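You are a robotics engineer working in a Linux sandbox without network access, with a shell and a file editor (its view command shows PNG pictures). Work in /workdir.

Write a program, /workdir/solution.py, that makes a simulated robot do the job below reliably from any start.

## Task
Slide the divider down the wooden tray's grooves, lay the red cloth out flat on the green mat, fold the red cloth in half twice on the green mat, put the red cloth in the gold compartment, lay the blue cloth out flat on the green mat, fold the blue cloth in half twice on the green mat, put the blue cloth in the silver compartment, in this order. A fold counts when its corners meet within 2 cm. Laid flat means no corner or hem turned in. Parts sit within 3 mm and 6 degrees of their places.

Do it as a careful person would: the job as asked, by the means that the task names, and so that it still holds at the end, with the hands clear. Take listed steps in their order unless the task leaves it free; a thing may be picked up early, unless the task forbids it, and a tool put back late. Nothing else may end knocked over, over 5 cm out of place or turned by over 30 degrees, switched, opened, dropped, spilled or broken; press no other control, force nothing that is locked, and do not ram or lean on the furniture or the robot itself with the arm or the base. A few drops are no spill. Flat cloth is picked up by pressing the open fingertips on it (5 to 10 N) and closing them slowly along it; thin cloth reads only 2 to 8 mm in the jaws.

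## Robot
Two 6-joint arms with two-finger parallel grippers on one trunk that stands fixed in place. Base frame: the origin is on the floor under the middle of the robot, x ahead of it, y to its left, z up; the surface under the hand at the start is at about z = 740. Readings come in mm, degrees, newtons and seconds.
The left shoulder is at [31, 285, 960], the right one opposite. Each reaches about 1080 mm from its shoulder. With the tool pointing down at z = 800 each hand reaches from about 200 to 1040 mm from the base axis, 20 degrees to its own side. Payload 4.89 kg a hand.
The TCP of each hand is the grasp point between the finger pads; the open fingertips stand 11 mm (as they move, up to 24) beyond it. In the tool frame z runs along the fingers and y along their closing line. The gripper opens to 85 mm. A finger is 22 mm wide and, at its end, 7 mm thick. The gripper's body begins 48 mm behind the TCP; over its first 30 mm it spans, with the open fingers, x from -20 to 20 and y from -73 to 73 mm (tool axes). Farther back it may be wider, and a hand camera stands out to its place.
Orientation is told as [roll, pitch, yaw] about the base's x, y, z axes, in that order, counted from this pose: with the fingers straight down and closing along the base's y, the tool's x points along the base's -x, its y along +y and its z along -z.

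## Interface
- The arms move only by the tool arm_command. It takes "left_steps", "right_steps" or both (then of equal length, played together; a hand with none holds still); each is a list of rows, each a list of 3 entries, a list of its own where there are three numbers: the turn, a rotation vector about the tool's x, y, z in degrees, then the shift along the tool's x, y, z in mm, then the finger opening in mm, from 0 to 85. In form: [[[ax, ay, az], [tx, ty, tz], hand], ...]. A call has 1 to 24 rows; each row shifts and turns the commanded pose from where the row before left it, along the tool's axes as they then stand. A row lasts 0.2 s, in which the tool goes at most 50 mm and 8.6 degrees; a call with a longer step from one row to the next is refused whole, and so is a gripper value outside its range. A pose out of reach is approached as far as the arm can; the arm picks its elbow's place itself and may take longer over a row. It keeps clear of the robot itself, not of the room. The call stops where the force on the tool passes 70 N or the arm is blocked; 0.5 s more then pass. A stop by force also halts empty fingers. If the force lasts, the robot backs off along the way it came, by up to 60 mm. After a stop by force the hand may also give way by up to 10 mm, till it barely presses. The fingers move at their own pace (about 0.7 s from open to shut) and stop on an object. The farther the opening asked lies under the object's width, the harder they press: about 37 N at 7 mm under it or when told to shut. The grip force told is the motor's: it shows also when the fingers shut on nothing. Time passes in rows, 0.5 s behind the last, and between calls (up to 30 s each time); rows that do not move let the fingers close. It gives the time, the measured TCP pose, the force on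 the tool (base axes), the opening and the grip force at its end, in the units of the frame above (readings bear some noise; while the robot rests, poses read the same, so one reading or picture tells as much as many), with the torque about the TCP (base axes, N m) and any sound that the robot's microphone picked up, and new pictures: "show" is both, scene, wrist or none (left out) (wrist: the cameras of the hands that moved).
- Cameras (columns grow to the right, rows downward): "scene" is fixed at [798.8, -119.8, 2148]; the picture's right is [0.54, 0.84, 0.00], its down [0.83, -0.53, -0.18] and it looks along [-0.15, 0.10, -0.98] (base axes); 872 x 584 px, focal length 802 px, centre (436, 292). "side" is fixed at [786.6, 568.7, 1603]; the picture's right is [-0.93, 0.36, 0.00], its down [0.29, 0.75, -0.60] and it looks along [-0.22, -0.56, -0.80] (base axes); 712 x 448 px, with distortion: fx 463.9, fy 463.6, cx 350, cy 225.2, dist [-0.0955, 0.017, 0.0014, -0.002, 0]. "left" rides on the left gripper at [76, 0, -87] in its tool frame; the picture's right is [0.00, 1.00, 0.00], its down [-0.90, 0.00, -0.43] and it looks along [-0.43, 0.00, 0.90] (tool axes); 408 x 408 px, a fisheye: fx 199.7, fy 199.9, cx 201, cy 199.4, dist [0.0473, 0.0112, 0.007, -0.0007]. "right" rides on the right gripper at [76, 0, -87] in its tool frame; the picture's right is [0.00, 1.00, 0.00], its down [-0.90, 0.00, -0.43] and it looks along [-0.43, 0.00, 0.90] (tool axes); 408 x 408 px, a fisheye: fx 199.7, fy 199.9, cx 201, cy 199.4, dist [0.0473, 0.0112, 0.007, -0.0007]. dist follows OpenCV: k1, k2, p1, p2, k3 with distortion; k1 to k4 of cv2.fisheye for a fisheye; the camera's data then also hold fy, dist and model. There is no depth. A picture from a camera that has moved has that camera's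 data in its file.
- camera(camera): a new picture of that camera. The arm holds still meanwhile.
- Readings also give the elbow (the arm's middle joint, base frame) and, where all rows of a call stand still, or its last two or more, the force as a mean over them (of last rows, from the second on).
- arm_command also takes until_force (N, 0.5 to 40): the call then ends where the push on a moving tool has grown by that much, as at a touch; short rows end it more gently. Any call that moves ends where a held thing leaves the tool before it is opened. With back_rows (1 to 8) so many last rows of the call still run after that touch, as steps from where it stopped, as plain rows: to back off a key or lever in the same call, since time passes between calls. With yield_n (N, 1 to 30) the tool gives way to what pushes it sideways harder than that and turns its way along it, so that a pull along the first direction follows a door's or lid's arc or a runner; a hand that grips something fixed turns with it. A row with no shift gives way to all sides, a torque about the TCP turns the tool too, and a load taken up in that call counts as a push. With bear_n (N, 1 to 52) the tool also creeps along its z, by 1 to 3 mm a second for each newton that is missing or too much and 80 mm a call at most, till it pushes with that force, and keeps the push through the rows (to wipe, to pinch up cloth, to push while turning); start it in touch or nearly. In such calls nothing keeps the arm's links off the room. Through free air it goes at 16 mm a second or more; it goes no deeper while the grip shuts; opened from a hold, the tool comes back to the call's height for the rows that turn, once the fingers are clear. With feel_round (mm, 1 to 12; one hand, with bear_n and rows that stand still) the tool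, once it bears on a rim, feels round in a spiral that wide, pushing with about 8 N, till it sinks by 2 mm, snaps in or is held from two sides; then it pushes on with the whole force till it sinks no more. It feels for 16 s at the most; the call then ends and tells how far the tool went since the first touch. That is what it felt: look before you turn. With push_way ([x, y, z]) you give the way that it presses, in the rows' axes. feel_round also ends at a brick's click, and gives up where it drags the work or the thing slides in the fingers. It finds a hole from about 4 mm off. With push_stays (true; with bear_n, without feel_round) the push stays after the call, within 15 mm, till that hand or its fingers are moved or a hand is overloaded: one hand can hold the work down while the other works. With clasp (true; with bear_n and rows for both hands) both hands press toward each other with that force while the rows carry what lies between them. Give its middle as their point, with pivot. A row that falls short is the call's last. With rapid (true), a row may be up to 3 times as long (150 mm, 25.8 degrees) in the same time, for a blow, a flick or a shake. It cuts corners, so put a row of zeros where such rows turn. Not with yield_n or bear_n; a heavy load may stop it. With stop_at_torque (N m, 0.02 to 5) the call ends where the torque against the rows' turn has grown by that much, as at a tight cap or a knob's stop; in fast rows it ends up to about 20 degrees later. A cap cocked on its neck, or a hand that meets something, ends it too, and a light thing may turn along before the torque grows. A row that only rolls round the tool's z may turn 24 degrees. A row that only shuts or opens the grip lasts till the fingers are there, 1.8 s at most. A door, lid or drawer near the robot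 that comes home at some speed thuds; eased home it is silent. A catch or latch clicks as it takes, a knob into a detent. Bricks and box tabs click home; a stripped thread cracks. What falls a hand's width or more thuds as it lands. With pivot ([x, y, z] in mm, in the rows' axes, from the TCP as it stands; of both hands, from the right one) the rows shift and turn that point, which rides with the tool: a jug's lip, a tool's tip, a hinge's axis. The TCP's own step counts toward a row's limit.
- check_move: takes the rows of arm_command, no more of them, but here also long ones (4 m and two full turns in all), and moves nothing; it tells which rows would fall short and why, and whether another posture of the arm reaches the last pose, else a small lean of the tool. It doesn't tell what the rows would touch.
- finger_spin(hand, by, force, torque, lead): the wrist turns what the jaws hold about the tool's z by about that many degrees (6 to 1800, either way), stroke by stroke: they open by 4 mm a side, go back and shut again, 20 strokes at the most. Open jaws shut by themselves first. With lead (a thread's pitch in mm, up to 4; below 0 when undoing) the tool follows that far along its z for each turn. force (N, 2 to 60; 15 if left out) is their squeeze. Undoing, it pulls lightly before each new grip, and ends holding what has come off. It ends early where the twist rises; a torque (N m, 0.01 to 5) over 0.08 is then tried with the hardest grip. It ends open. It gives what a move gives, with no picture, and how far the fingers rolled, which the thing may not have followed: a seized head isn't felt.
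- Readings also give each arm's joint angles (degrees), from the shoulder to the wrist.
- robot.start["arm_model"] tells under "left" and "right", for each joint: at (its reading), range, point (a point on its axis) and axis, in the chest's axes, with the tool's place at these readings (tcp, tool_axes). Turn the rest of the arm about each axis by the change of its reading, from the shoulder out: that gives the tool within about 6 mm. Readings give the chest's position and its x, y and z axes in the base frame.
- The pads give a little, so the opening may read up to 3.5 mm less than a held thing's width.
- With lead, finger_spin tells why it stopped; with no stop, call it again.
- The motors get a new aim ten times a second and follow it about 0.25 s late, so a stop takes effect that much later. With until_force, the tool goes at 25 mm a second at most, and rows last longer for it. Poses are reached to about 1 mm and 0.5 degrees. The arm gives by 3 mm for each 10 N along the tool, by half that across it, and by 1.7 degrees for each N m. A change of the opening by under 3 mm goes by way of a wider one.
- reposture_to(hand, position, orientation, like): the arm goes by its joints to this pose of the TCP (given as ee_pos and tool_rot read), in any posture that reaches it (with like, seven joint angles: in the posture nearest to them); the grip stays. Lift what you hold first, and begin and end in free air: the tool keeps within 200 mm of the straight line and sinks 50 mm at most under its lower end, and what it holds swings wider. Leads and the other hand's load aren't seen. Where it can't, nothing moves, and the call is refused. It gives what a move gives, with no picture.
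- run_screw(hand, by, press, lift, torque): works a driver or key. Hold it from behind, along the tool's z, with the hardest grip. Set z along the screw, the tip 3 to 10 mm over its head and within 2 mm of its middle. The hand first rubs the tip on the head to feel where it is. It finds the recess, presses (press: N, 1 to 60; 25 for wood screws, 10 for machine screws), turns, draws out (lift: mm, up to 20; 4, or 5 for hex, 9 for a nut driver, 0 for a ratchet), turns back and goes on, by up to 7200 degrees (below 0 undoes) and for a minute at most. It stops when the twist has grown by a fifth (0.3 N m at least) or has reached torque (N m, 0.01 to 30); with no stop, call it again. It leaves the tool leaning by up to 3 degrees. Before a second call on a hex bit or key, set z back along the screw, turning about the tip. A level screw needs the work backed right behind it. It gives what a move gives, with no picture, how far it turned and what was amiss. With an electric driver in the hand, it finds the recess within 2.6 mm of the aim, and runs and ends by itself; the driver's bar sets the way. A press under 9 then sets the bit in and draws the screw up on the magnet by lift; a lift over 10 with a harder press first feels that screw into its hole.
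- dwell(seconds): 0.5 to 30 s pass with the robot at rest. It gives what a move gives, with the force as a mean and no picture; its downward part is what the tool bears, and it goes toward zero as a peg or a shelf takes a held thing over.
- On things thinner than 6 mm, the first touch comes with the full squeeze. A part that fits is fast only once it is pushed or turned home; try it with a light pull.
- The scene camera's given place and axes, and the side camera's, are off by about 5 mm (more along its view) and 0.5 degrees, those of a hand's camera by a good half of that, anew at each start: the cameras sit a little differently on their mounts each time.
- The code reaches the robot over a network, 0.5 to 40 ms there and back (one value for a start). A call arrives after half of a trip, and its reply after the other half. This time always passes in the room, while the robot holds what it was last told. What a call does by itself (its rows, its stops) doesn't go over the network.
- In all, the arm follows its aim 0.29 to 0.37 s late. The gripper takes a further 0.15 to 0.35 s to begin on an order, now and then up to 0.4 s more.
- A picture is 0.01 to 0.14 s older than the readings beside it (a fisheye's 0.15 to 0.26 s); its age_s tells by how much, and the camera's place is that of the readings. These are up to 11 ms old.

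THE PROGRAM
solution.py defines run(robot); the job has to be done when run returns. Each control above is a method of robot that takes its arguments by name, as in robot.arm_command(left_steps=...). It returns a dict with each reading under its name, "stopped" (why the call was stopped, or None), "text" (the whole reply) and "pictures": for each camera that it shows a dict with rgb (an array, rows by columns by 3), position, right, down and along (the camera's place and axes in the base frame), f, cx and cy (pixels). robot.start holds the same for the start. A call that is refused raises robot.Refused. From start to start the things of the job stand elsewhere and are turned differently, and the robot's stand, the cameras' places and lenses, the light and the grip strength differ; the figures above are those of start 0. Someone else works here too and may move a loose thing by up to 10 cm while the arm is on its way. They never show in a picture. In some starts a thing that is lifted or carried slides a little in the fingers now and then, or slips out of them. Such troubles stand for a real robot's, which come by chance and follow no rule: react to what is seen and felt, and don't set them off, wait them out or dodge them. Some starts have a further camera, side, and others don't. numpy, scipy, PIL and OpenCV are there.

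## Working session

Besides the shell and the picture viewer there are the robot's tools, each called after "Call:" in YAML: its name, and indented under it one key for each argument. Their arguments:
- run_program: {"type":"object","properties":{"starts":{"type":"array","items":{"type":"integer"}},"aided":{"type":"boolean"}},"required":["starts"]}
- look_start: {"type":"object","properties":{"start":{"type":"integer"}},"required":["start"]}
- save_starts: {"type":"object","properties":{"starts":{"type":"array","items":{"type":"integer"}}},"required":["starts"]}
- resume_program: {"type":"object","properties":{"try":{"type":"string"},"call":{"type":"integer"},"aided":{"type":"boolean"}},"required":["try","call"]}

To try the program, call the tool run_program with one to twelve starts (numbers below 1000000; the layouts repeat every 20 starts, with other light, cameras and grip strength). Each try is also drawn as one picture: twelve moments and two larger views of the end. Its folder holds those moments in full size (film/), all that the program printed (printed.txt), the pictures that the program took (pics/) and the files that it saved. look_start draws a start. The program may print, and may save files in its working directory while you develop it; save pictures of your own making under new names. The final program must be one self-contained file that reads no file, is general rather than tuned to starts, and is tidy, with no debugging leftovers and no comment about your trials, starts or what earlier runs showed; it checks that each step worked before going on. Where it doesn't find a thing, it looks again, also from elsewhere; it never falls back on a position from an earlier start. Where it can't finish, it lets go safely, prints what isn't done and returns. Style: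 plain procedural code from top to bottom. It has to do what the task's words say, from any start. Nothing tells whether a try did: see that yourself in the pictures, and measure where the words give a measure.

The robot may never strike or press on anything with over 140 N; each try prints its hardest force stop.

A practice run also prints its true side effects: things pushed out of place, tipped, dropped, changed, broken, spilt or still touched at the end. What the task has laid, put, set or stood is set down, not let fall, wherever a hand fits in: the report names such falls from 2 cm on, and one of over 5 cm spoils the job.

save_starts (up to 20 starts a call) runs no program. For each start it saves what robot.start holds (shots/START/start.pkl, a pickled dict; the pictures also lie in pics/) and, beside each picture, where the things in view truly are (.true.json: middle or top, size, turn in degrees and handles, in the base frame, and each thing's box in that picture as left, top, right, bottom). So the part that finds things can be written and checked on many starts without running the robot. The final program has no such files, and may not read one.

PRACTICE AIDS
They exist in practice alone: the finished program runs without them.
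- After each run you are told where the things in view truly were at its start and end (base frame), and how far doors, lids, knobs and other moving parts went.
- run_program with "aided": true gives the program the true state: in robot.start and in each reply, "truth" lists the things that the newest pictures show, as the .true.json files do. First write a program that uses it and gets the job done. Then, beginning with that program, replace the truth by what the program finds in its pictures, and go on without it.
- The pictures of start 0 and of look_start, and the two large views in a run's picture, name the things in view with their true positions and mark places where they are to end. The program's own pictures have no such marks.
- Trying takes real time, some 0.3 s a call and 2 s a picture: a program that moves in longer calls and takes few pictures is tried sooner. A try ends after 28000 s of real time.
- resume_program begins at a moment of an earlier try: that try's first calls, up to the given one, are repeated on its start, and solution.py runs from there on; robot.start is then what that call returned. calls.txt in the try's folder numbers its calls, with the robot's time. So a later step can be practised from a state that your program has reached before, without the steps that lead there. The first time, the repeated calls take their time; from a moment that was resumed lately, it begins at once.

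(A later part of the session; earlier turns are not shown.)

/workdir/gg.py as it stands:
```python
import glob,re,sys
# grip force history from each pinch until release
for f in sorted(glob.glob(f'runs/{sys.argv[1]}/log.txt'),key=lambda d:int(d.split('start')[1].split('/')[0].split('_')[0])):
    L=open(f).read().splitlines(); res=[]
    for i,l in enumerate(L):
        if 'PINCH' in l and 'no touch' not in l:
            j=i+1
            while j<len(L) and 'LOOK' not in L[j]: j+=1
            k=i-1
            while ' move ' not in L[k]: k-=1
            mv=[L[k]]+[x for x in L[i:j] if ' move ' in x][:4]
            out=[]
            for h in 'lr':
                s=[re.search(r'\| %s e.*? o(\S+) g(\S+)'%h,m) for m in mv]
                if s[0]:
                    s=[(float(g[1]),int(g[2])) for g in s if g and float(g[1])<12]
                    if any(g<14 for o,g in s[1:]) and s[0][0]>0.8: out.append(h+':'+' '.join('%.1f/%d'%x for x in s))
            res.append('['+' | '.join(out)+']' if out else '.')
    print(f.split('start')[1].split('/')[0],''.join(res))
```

```bash
cd /workdir && cat src/c_tray.py; cat sq.py tg.py pl.py
```

```text
# ---------------------------------------------------------------- mat, tray and divider

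TRAY = (348.0, 176.0)
RIM, FLOOR, WALL = 39.0, 4.0, 6.0
DIVIDER = (163.0, 5.0, 46.0)
DIVIDER_TOP = 49.0              # as it stands in its block


def mat_in(picture):
    patches = outlines(coloured(picture, top_view(picture, AHEAD, 550, 0), 'green'), AHEAD, 60000)
    return bounding_box(max(patches, key=area))[0] if patches else None


def feel_mat():
    """Touches the mat with the shut fingers to learn its height."""
    hand = 'left'
    move({hand: [(at(state['mat'], state['z'] + TIP + 40), None, 0)]}, rest=2)
    if move({hand: [shifted(hand, z=-70)]}, step=4, until_force=3):
        state['z'] = place_of(hand)[2] - TIP + 0.3 * state['reply'][hand + '_wrist_force'][2]
    log('MAT Z', state['z'])  #dbg
    move({hand: [shifted(hand, z=90)]})


def tray_in(picture):
    """Middle and long direction of the wooden frame that fits the tray best."""
    wood = coloured(picture, top_view(picture, AHEAD, 600, RIM / 2), 'wood').astype(np.float32)
    wood = cv2.resize(wood[:-1, :-1], (300, 300), interpolation=cv2.INTER_AREA)
    grid = np.dstack(np.meshgrid(*[np.arange(-220, 221, 4)] * 2, indexing='ij'))
    best, best_score = None, 0.4
    for turn in range(-90, 90, 3):
        way = heading(turn)
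        out = np.maximum(np.abs(grid @ way) - TRAY[0] / 2, np.abs(grid @ across(way)) - TRAY[1] / 2) + WALL / 2
        frame, beside = np.abs(out) < 5, np.abs(np.abs(out) - 30) < 5
        score = cv2.filter2D(wood, -1, frame / frame.sum() - beside / beside.sum(), borderType=cv2.BORDER_CONSTANT)
        if score.max() > best_score:
            cell = np.array(np.unravel_index(score.argmax(), score.shape))
            best, best_score = (AHEAD + 4 * cell - 598, way), score.max()
    log('TRAY SCORE', best_score)  #dbg
    return best


def wood_edge(picture, middle, outward, stations, reach, height):
    """The straight line at which wood ends, sought at stations along an edge through middle; or None."""
    steps = np.arange(-reach, reach, 0.25)
    view = plane_view(picture, middle, across(outward), stations, -steps, height)
    wood = coloured(picture, view, 'wood')
    change = np.linalg.norm(gaussian_filter1d(view, 2, axis=1, order=1), axis=2)
    points = []
    for station, is_wood, steep in zip(stations, wood, change):
        ends = np.nonzero(is_wood[:-1] & ~is_wood[1:])[0]
        ends = [end for end in ends if 6 < end < len(steps) - 8 and is_wood[end - 6:end].all()]
        if ends:
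            k = ends[0] - 6 + np.argmax(steep[ends[0] - 6:ends[0] + 7])
            points.append(middle + station * across(outward) + steps[k] * outward)
    points = np.array(points)
    for limit in (6, 3, 1.5, 0.8):
        if len(points) < 0.3 * len(stations):
            return None
        x, y, x0, y0 = cv2.fitLine(points.astype(np.float32), cv2.DIST_L1, 0, 0.01, 0.01).ravel()
        points = points[np.abs((points - [x0, y0]) @ across([x, y])) < limit]
    return fit_line(points) if len(points) > 1 else None


def measure_tray(picture, middle, way):
    """The tray's exact middle and direction from its rim, seen from above; or None."""
    for reach in (20, 6):
        lines = []
        for k in range(4):
            outward, half = turned(way, 90 * k), TRAY[1 - k % 2] / 2 - 12
            lines.append(wood_edge(picture, middle + outward * TRAY[k % 2] / 2, outward,
                                   np.arange(-half, half, 1.5), reach, RIM))
        if any(line is None for line in lines):
            return None
        a, b, c, d = [crossing(lines[k - 1], lines[k]) for k in range(4)]
        middle, way = crossing((a, c - a), (b, d - b)), unit(a + b - c - d)
    size = np.array([distance(a + b, c + d), distance(a + d, b + c)]) / 2
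    log('TRAY', middle, angle_of(way), size)  #dbg
    return (middle, way) if np.abs(size / TRAY - 1).max() < 0.04 else None


def read_labels(picture, middle, way):
    """1 if the gold compartment lies along way, -1 if against it, else None. GOLD is the stouter word."""
    slenderness = []
    for sign in (1, -1):
        grey = plane_view(picture, middle + sign * way * TRAY[0] / 4, way,
                          np.arange(-55.0, 55), np.arange(-66.0, 66), FLOOR)[..., 1]
        ink = np.argwhere(grey < 0.68 * cv2.dilate(cv2.blur(grey, (5, 5)), np.ones((21, 21))))
        if len(ink) < 150:
            return None
        extent = np.diff(np.percentile(ink, [2, 98], axis=0), axis=0)
        slenderness.append(extent.max() / extent.min())
    log('LABELS', slenderness)  #dbg
    return None if max(slenderness) < 1.12 * min(slenderness) else 1 if slenderness[0] < slenderness[1] else -1


def hand_yaw(way):
    """Yaw at which the left hand's fingers close across way."""
    return wrap(angle_of(way), 180, -80)


def locate_tray():
    """Finds the tray and keeps it with its direction from the gold to the silver compartment."""
    for height in (150, 190, 130):
        rough = search(tray_in)
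        if rough is None:
            return False
        yaw = hand_yaw(across(rough[1]))
        picture = view_from('left', rough[0] + heading(yaw) * 50, height, yaw)
        save(picture, 'tray')  #dbg
        tray = measure_tray(picture, *rough)
        gold = tray and read_labels(picture, *tray)
        if gold:
            state['tray'] = (tray[0], -gold * tray[1])
            return True
    return False


def divider_in(picture):
    """Rough middle and direction of the divider's top edge: the slim piece of wood nearest to the mat."""
    found = []
    wood = coloured(picture, top_view(picture, state['mat'], 480, DIVIDER_TOP), 'wood')
    for outline in outlines(wood, state['mat'], 500):
        hull = cv2.convexHull(outline.astype(np.float32))[:, 0].astype(float)
        spans = np.linalg.norm(hull[:, None] - hull, axis=2)
        a, b = hull[list(np.unravel_index(spans.argmax(), spans.shape))]
        if abs(spans.max() - DIVIDER[0]) < 30 and bounding_box(outline)[3] < 90:
            found.append(((a + b) / 2, unit(a - b)))
    found = [bar for bar in found if distance(bar[0], state['mat']) < 420]
    return min(found, key=lambda bar: distance(bar[0], state['mat']), default=None)


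def measure_divider(picture, middle, way, stations, height):
    """Middle and direction of the divider's top edge, seen end-on from over the end that lies against way."""
    sides = [wood_edge(picture, middle, sign * across(way), -sign * stations, 14, height) for sign in (1, -1)]
    if any(side is None for side in sides):
        return None
    way = unit(sum(side[1] * np.sign(side[1] @ way) for side in sides))
    a, b = [crossing(side, (middle, across(way))) for side in sides]
    middle = (a + b) / 2
    end = wood_edge(picture, middle - way * DIVIDER[0] / 2, -way, np.linspace(-1.2, 1.2, 7), 25, height)
    log('BAR', 'width', distance(a, b), 'end', end and end[0])  #dbg
    if end is None or not 3 < distance(a, b) < 12:
        return None
    return middle + way * ((end[0] - middle) @ way + DIVIDER[0] / 2), way


ENDS = np.r_[-76:-50, 50:76].astype(float)


def pick_divider():
    """Takes the standing divider by the middle of its top edge."""
    hand, aim = 'left', None
    for _ in range(8):
        aim = aim or search(divider_in)
        if aim is None:
            return False
        yaw = hand_yaw(aim[1])
        picture = view_from(hand, aim[0], DIVIDER_TOP + 60, yaw)
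        save(picture, 'divider')  #dbg
        seen = measure_divider(picture, aim[0], heading(yaw), ENDS, DIVIDER_TOP)
        log('DIVIDER', seen and seen[0], seen and angle_of(seen[1]), *[(t['centre'], t['yaw']) for t in [truth('dark divider')] if t])  #dbg
        if seen is None or distance(seen[0], aim[0]) > 4 or abs(seen[1] @ across(aim[1])) > 0.03:
            aim = seen or divider_in(picture)
            continue
        grasp = at(seen[0], state['z'] + DIVIDER_TOP)
        move({hand: [(grasp + [0, 0, 35], down(hand_yaw(seen[1])), 30)]})
        if not move({hand: [(grasp, None, None)]}, step=5, rest=2, until_force=8):
            move({hand: [(None, None, 10), (None, None, 0)]}, rest=2)
            if 1 < opening_of(hand) < 8:
                move({hand: [shifted(hand, z=20)]}, step=8)
                move({hand: [shifted(hand, z=35)]})
                if opening_of(hand) > 1:
                    return True
        move({hand: [(None, None, 30), shifted(hand, z=90)]})
        aim = None
    return False


def divider_pose(point, offset, height, yaw, pitch=0.0):
    """Waypoint that brings a point of the held divider, given in the tool frame, to offset and height."""
    axes = tilted(across(heading(yaw)), -pitch) @ down(yaw)
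    return at(offset, state['z'] + height) - axes @ point, axes, None


def insert_divider():
    """Sets the held divider's near corner between the walls, levels it and slides it down to the floor."""
    hand = 'left'
    for _ in range(4):
        middle, way = state['tray']
        yaw = hand_yaw(across(way))
        move({hand: [(at(middle - way * 25, state['z'] + RIM + DIVIDER[2] + 22), down(yaw), None)]}, step=35, rest=3)
        picture = snap(hand)
        save(picture, 'hover')  #dbg
        tray = measure_tray(picture, middle, way)
        log('HELD', opening_of(hand), *[(t['centre'], t['yaw'], t['tilt']) for t in [truth('dark divider'), truth('wooden cloth tray')] if t])  #dbg
        if opening_of(hand) < 1:
            return False
        if tray is None:
            rough = tray_in(picture)
            if rough is not None:
                state['tray'] = (rough[0], rough[1] * np.sign(rough[1] @ way))
            continue
        state['tray'] = middle, way = tray
        yaw = hand_yaw(across(way))
        along = heading(yaw)
        corner = np.array([DIVIDER[0] / 2, 0, DIVIDER[2] - 7])
        wall = middle - along * (TRAY[1] / 2 - WALL)
        move({hand: [divider_pose(corner, wall + along * 4, RIM + 12, yaw, 5)]}, step=20, rest=1)
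        if not move({hand: [divider_pose(corner, wall + along * 4, RIM, yaw, 5)]}, step=4, rest=1, until_force=5):
            move({hand: [divider_pose(corner, wall - along * 1.0, RIM, yaw, 5)]}, step=2, rest=1)
            level = [divider_pose(corner, wall - along * 1.5, RIM, yaw, pitch) for pitch in (4, 3, 2, 1, 0)]
            if not move({hand: level}, rest=1, until_force=6):
                move({hand: [divider_pose(corner, wall - along * 1.0, FLOOR + 7 - 6, yaw)]}, step=4, until_force=12)
        depth = place_of(hand)[2] - DIVIDER[2] - state['z'] - FLOOR
        log('DEPTH', depth)  #dbg
        if depth < 8:
            move({hand: [(None, None, 30)]}, rest=1)
            move({hand: [shifted(hand, z=60)]}, step=20)
            return True
        move({hand: [(at(place_of(hand), state['z'] + RIM + DIVIDER[2] + 22), None, None)]}, step=15)
    return False


def divider_seated():
    """Checks that the divider stands across the tray's middle, and presses it home."""
    hand = 'left'
    middle, way = state['tray']
    yaw = hand_yaw(across(way))
    picture = view_from(hand, middle, 120, yaw)
    save(picture, 'seated')  #dbg
    state['tray'] = middle, way = measure_tray(picture, middle, way) or state['tray']
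    bar = measure_divider(picture, middle, heading(yaw), np.arange(-62.0, 62), FLOOR + DIVIDER[2])
    if bar is None or abs((bar[0] - middle) @ way) > 3 or abs(bar[1] @ way) > 0.04:
        return False
    top = state['z'] + FLOOR + DIVIDER[2] + TIP
    move({hand: [(at(middle, top + 14), down(yaw + 90), 0)]}, rest=1)
    touched = move({hand: [(at(middle, top - 9), None, None)]}, step=3, until_force=12)
    proud = place_of(hand)[2] - top
    log('PROUD', touched is not None, proud)  #dbg
    move({hand: [shifted(hand, z=60)]})
    return bool(touched) and proud < 2.5


def fit_divider():
    for _ in range(3):
        if pick_divider() and insert_divider() and divider_seated():
            return True
        let_go()
    return False
import sys,glob,cv2,numpy as np
# sq.py run starts size cols [lo hi]: sequences wrapped
run,starts,size,cols=sys.argv[1],sys.argv[2].split(','),int(sys.argv[3]),int(sys.argv[4])
lo=int(sys.argv[5]) if len(sys.argv)>5 else 0; hi=int(sys.argv[6]) if len(sys.argv)>6 else 999
ims=[]
for s in starts:
    fs=sorted(glob.glob(f'runs/{run}_start{s}/v*.png'),key=lambda f:int(f.split('/v')[-1][:-4]))[lo:hi]
    for f in fs:
        im=cv2.resize(cv2.imread(f)[65:-85,75:-75],(size,size),interpolation=cv2.INTER_AREA)
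        cv2.putText(im,s+':'+f.split('/v')[-1][:-4],(2,size-5),0,0.45,(0,255,255),1); ims.append(im)
    while len(ims)%cols: ims.append(np.zeros((size,size,3),np.uint8))
cv2.imwrite('pics/a.png',np.vstack([np.hstack(ims[i:i+cols]) for i in range(0,len(ims),cols)]))
import sys,glob,cv2,numpy as np,re
# tg.py run tag size cols [half] [filter regex on MEASURES width lo,hi]
run,tag,size,cols=sys.argv[1],sys.argv[2],int(sys.argv[3]),int(sys.argv[4]); half=int(sys.argv[5]) if len(sys.argv)>5 else 170
lo,hi=[float(x) for x in sys.argv[6].split(',')] if len(sys.argv)>6 else (0,999)
ims=[]
for d in sorted(glob.glob(f'runs/{run}'),key=lambda d:int(d.split('start')[1].split('_')[0])):
    L=open(d+'/log.txt').read().splitlines()
    for i,l in enumerate(L):
        w=l.split()
        if len(w)>3 and w[1]=='LOOK' and re.match(tag,w[3]):
            m=L[i+1].split('MEASURES')[1] if i+1<len(L) and 'MEASURES' in L[i+1] else ''
            if m and not lo<float(m.split()[0])<hi: continue
            im=cv2.imread(d+'/v%02d.png'%int(w[2]))[280-half:280+half,280-half:280+half]
            im=(255*(im/255.)**0.8).astype(np.uint8)
            im=cv2.resize(im,(size,size),interpolation=cv2.INTER_AREA if size<2*half else cv2.INTER_CUBIC)
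            name=d.split('start')[1]+':'+w[2]
            cv2.putText(im,name,(2,size-6),0,0.55,(0,255,255),2); ims.append(im)
            print(name,w[3],m,'top',w[-1] if 'top' in l else '')
while len(ims)%cols: ims.append(np.zeros_like(ims[0]))
cv2.imwrite('pics/a.png',np.vstack([np.hstack(ims[i:i+cols]) for i in range(0,len(ims),cols)]))
import glob,re,sys
for f in sorted(glob.glob(f'runs/{sys.argv[1]}/log.txt'),key=lambda d:int(d.split('start')[1].split('/')[0].split('_')[0])):
    out=[]
    for l in open(f):
        if 'LOOK' in l: out.append('|'+l.split()[2]+':'+l.split()[3])
        if 'PINCH' in l: out.append(l.split('PINCH')[1].strip().replace(' ',''))
        if 'VARIANT' in l and len(sys.argv)>2: out.append(l.split(None,3)[3].strip().replace(' ',''))
        if 'left the tool' in l: out.append('SLIP')
        elif 'out of reach' in l: out.append('REACH')
        elif 'EXTRA' in l and 'stopped' in l and 'changed by as much' not in l: out.append('STOP:'+l.split('EXTRA')[1][10:70].strip())
        if 'Error' in l: out.append(l.strip()[:60])
    print(f.split('start')[1].split('/')[0],' '.join(out))
```

```bash
cd /workdir && python3 pl.py '014_*' v; python3 gg.py '014_*' | tail -20
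```

```text
0 |1:it0 |2:pile [2.4] |3:it1 [2.1] |4:it2 [1.8,2.1] |5:it3 [7.1,2.1] |6:it4 [1.9,1.7] |7:it5 [1.5,1.5] |8:it6 [0.1,1.6] |9:it7 [1.7,1.8] |10:it8 [2.0,0.5] |11:it9 [2.5,2.2] |12:it10 |13:it11 [1.8,1.9] |14:it12 |15:it13 12 54 [8.9,2.0] |16:once |17:once |18:once [8,1] 6 40 [2.5,1.6] |19:again 32 -6 [2.4,2.8] |20:stowed if state['reply']['clock'] > BUDGET: raise RuntimeError('bud RuntimeError: budget
1 |1:it0 |2:pile [6.3] |3:it1 [2.2,1.9] |4:it2 [2.0,2.2] |5:it3 |6:it4 22 4 |7:it5 [2.1,0.0] |8:it6 22 2.5 |9:it7 22 2.5 |10:it8 4 4 |11:it9 4 4 |12:it10 |13:it11 [1.3,2.0] |14:it12 7 54 [9.5,1.8] |15:once |16:once |17:once [8,1] 0 40 [3.6,2.1] |18:again |19:it0 [2.0,1.6] |20:it1 if state['reply']['clock'] > BUDGET: raise RuntimeError('bud RuntimeError: budget
2 |1:it0 |2:pile [2.2] |3:it1 [2.0] |4:it2 [1.9,1.9] |5:it3 |6:it4 22 4 |7:it5 22 4 |8:it6 22 4 |9:it7 22 4 |10:it8 [1.9,1.8] |11:it9 |12:it10 4 4 |13:it11 22 4 |14:it12 |15:it13 [1.9,2.0] |16:it14 |17:it15 7 44 [2.1,2.0] |18:once |19:once |20:once [8,1] 6 40 [2.2,5.7] |21:again 32 -6 [8.4,2.1] |22:stowed if state['reply']['clock'] > BUDGET: raise RuntimeError('bud RuntimeError: budget
3 |1:it0 |2:pile [2.5] |3:it1 [1.4,0.0] |4:it2 [0.0] |5:it3 [2.1] |6:it4 [0.7] |7:it5 [2.4] |8:it6 [2.1,1.5] |9:it7 |10:it8 [0.0,1.4] |11:it9 [2.3,1.9] |12:it10 |13:it11 22 4 |14:it12 [1.9,1.5] |15:it13 [2.0,2.1] |16:it14 |17:it15 22 2.5 |18:it16 [1.4,1.4] |19:it17 if state['reply']['clock'] > BUDGET: raise RuntimeError('bud RuntimeError: budget
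4 |1:it0 |2:pile [2.9] |3:it1 [3.0] |4:it2 [2.4] |5:it3 |6:it4 [1.6,2.0] |7:it5 |8:it6 [1.8,2.0] |9:it7 |10:it8 22 2.5 |11:it9 |12:it10 [2.1,2.0] |13:it11 |14:it12 22 4 |15:it13 [1.9,1.8] |16:it14 |17:it15 [1.6,1.6] |18:it16 |19:it17 7 44 [2.4,8.5] |20:once |21:once |22:once [11,0] 6 50 [3.0,7.4] |23:again 26 -6 [2.8,2.0] |24:stowed if state['reply']['clock'] > BUDGET: raise RuntimeError('bud RuntimeError: budget
5 |1:it0 |2:pile [2.2] |3:it1 [1.7] |4:it2 [2.0,1.8] |5:it3 |6:it4 4 2.5 |7:it5 |8:it6 |9:it7 [1.1,1.8] SLIP SLIP |10:it8 [1.9,3.9] SLIP |11:it9 |12:pile [1.9] SLIP |13:it10 [1.8,1.7] SLIP |14:it11 [2.3,1.7] SLIP |15:it12 [0.0] |16:it13 [2.7] SLIP |17:it14 |18:pile [2.1,2.1] SLIP SLIP |19:it15 [2.3,2.0] SLIP if state['reply']['clock'] > BUDGET: raise RuntimeError('bud RuntimeError: budget
6 |1:it0 |2:pile [5.6] |3:it1 [2.6,1.8] |4:it2 |5:it3 [2.1,1.8] |6:it4 |7:it5 7 44 [8.1,2.2] |8:once |9:once |10:once [8,1] 0 40 [2.7,2.2] |11:again 32 0 [1.6,1.9] |12:stowed |13:it0 |14:pile [1.6] |15:it1 [1.6,1.5] |16:it2 [1.7] |17:it3 [1.5,2.9] |18:it4 [1.5] |19:it5 [1.7] if state['reply']['clock'] > BUDGET: raise RuntimeError('bud RuntimeError: budget
7 |1:it0 |2:pile [2.1] |3:it1 [2.5,2.0] |4:it2 |5:it3 [1.5,2.4] |6:it4 [2.1,2.1] |7:it5 12 54 [9.6,1.8] |8:once |9:once |10:once [8,1] 0 40 [7.9,2.5] SLIP |11:again 32 0 [2.1,3.0] |12:stowed |13:it0 |14:pile [0.2] |15:it1 |16:pile [5.8] |17:it2 [2.2] |18:it3 [1.9,2.1] |19:it4 if state['reply']['clock'] > BUDGET: raise RuntimeError('bud RuntimeError: budget
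8 |1:it0 |2:pile SLIP [2.0] |3:it1 [2.1,1.9] |4:it2 [2.0,1.0] |5:it3 |6:it4 12 44 [8.8,1.8] |7:once |8:once |9:once [8,1] 6 40 [10.3,2.3] |10:again |11:it0 [2.0,6.1] SLIP |12:it1 [2.2] |13:it2 |14:it3 [1.6,1.8] |15:it4 |16:it5 4 4 |17:it6 12 44 [6.5,2.1] SLIP |18:once |19:it0 [2.1,1.6] |20:it1 if state['reply']['clock'] > BUDGET: raise RuntimeError('bud RuntimeError: budget
9 |1:it0 |2:pile [1.8] |3:it1 |4:it2 |5:it3 [0.1,0.0] |6:it4 [1.7] |7:it5 [0.0,0.0] |8:it6 [2.2,1.6] |9:it7 [2.0,1.6] |10:it8 |11:it9 4 2.5 |12:it10 22 4 |13:it11 22 2.5 |14:it12 22 2.5 |15:it13 [1.8,1.5] |16:it14 |17:it15 12 54 [1.9,1.8] |18:once |19:once |20:once [11,0] 6 50 [2.5,2.1] |21:again if state['reply']['clock'] > BUDGET: raise RuntimeError('bud RuntimeError: budget
10 |1:it0 |2:pile [2.1] |3:it1 [0.2] |4:it2 [8.3,2.1] |5:it3 [1.4,1.5] |6:it4 [1.8,2.2] |7:it5 |8:it6 4 2.5 |9:it7 4 2.5 |10:it8 4 4 |11:it9 22 4 |12:it10 [1.8,2.1] |13:it11 |14:it12 22 4 |15:it13 [1.9,1.9] |16:it14 |17:it15 7 44 [1.9,1.9] |18:once |19:once |20:once [8,1] 6 50 [7.9,2.3] |21:again 26 0 [2.7,2.5] |22:stowed if state['reply']['clock'] > BUDGET: raise RuntimeError('bud RuntimeError: budget
11 |1:it0 |2:pile [6.2] |3:it1 [2.1,2.1] |4:it2 [2.1,1.8] |5:it3 |6:it4 22 2.5 |7:it5 [1.0] SLIP |8:it6 [0.0,7.9] |9:it7 [2.0] |10:it8 [2.0,2.1] |11:it9 |12:it10 |13:it11 [2.0,1.8] |14:it12 |15:it13 12 44 [9.7,7.2] SLIP |16:once |17:it0 [1.9,1.6] |18:it1 [1.8,1.9] if state['reply']['clock'] > BUDGET: raise RuntimeError('bud RuntimeError: budget
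0 ...........[l:8.9/31 8.5/30 2.6/7]..
1 ..[r:2.2/5 2.2/5 2.2/5 2.2/4 2.2/4]..[l:9.5/18 8.6/17 2.2/3][l:3.6/6 3.4/6 3.4/6].
2 .......[l:8.4/15 2.8/3 2.8/3 2.8/3]
3 ............
4 ....[l:1.8/7 1.8/8 1.8/8 1.8/7 2.5/8 | r:2.0/10 2.0/10 2.0/10 2.0/10 2.0/10]...[l:2.4/5 2.4/5 2.4/5][l:3.0/11 3.0/12 3.0/13].
5 ............
6 ............
7 .[l:2.5/8 2.0/8 2.0/7 2.0/8 2.0/8 | r:2.0/9 2.0/8 2.0/8 2.0/9 2.0/9][r:2.4/8 1.5/6 1.5/6 1.5/6 1.5/6].[r:1.8/8 1.8/8 1.8/8]...[r:5.8/21 2.5/11 2.5/11 2.5/10 2.5/11]..
8 ...[l:8.8/26 8.8/24 2.5/7]......
9 .........
10 ....[r:2.2/9 2.2/9 2.2/9 2.2/8 2.2/9]....[l:2.7/9 2.0/9 2.0/9 2.0/9]
11 [r:6.2/19 3.3/9 3.3/9 3.3/9 3.3/8]...[r:7.9/3 7.9/3][r:2.0/5 2.0/4 2.0/4 2.0/4 2.0/4][r:2.1/8 2.1/9 2.1/8 2.1/8 2.1/9]..[l:1.9/5 1.5/4 2.0/5 2.0/5 2.0/5].
```

```bash
cd /workdir && python3 sq.py 014 0,1,2,3 160 12
```

```text
(no output)
```

View /workdir/pics/a.png

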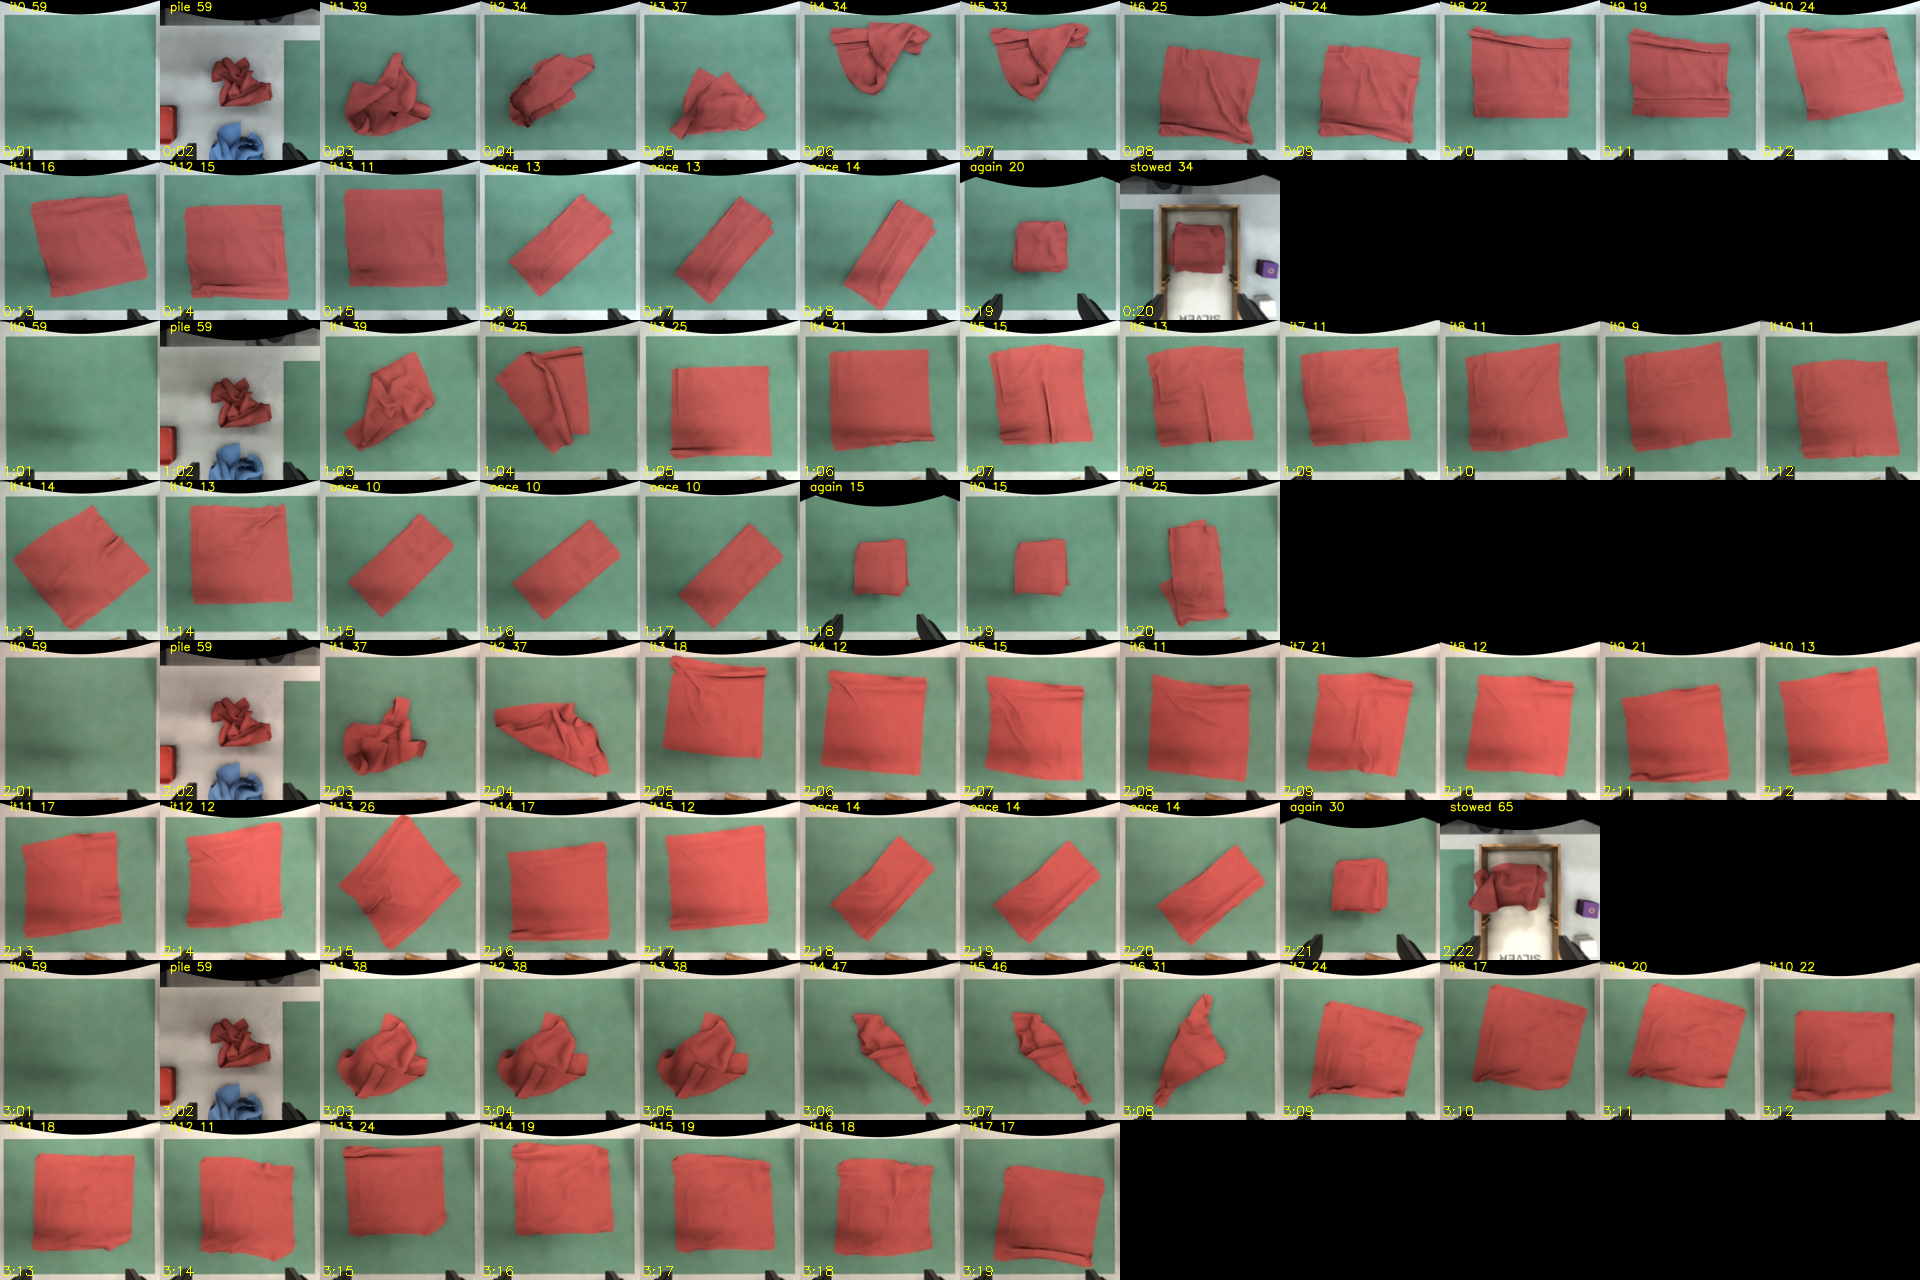

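```bash
cd /workdir && python3 sq.py 014 4,5,6,7 160 12 && cp pics/a.png pics/b.png && python3 sq.py 014 8,9,10,11 160 12
```

```text
(no output)
```

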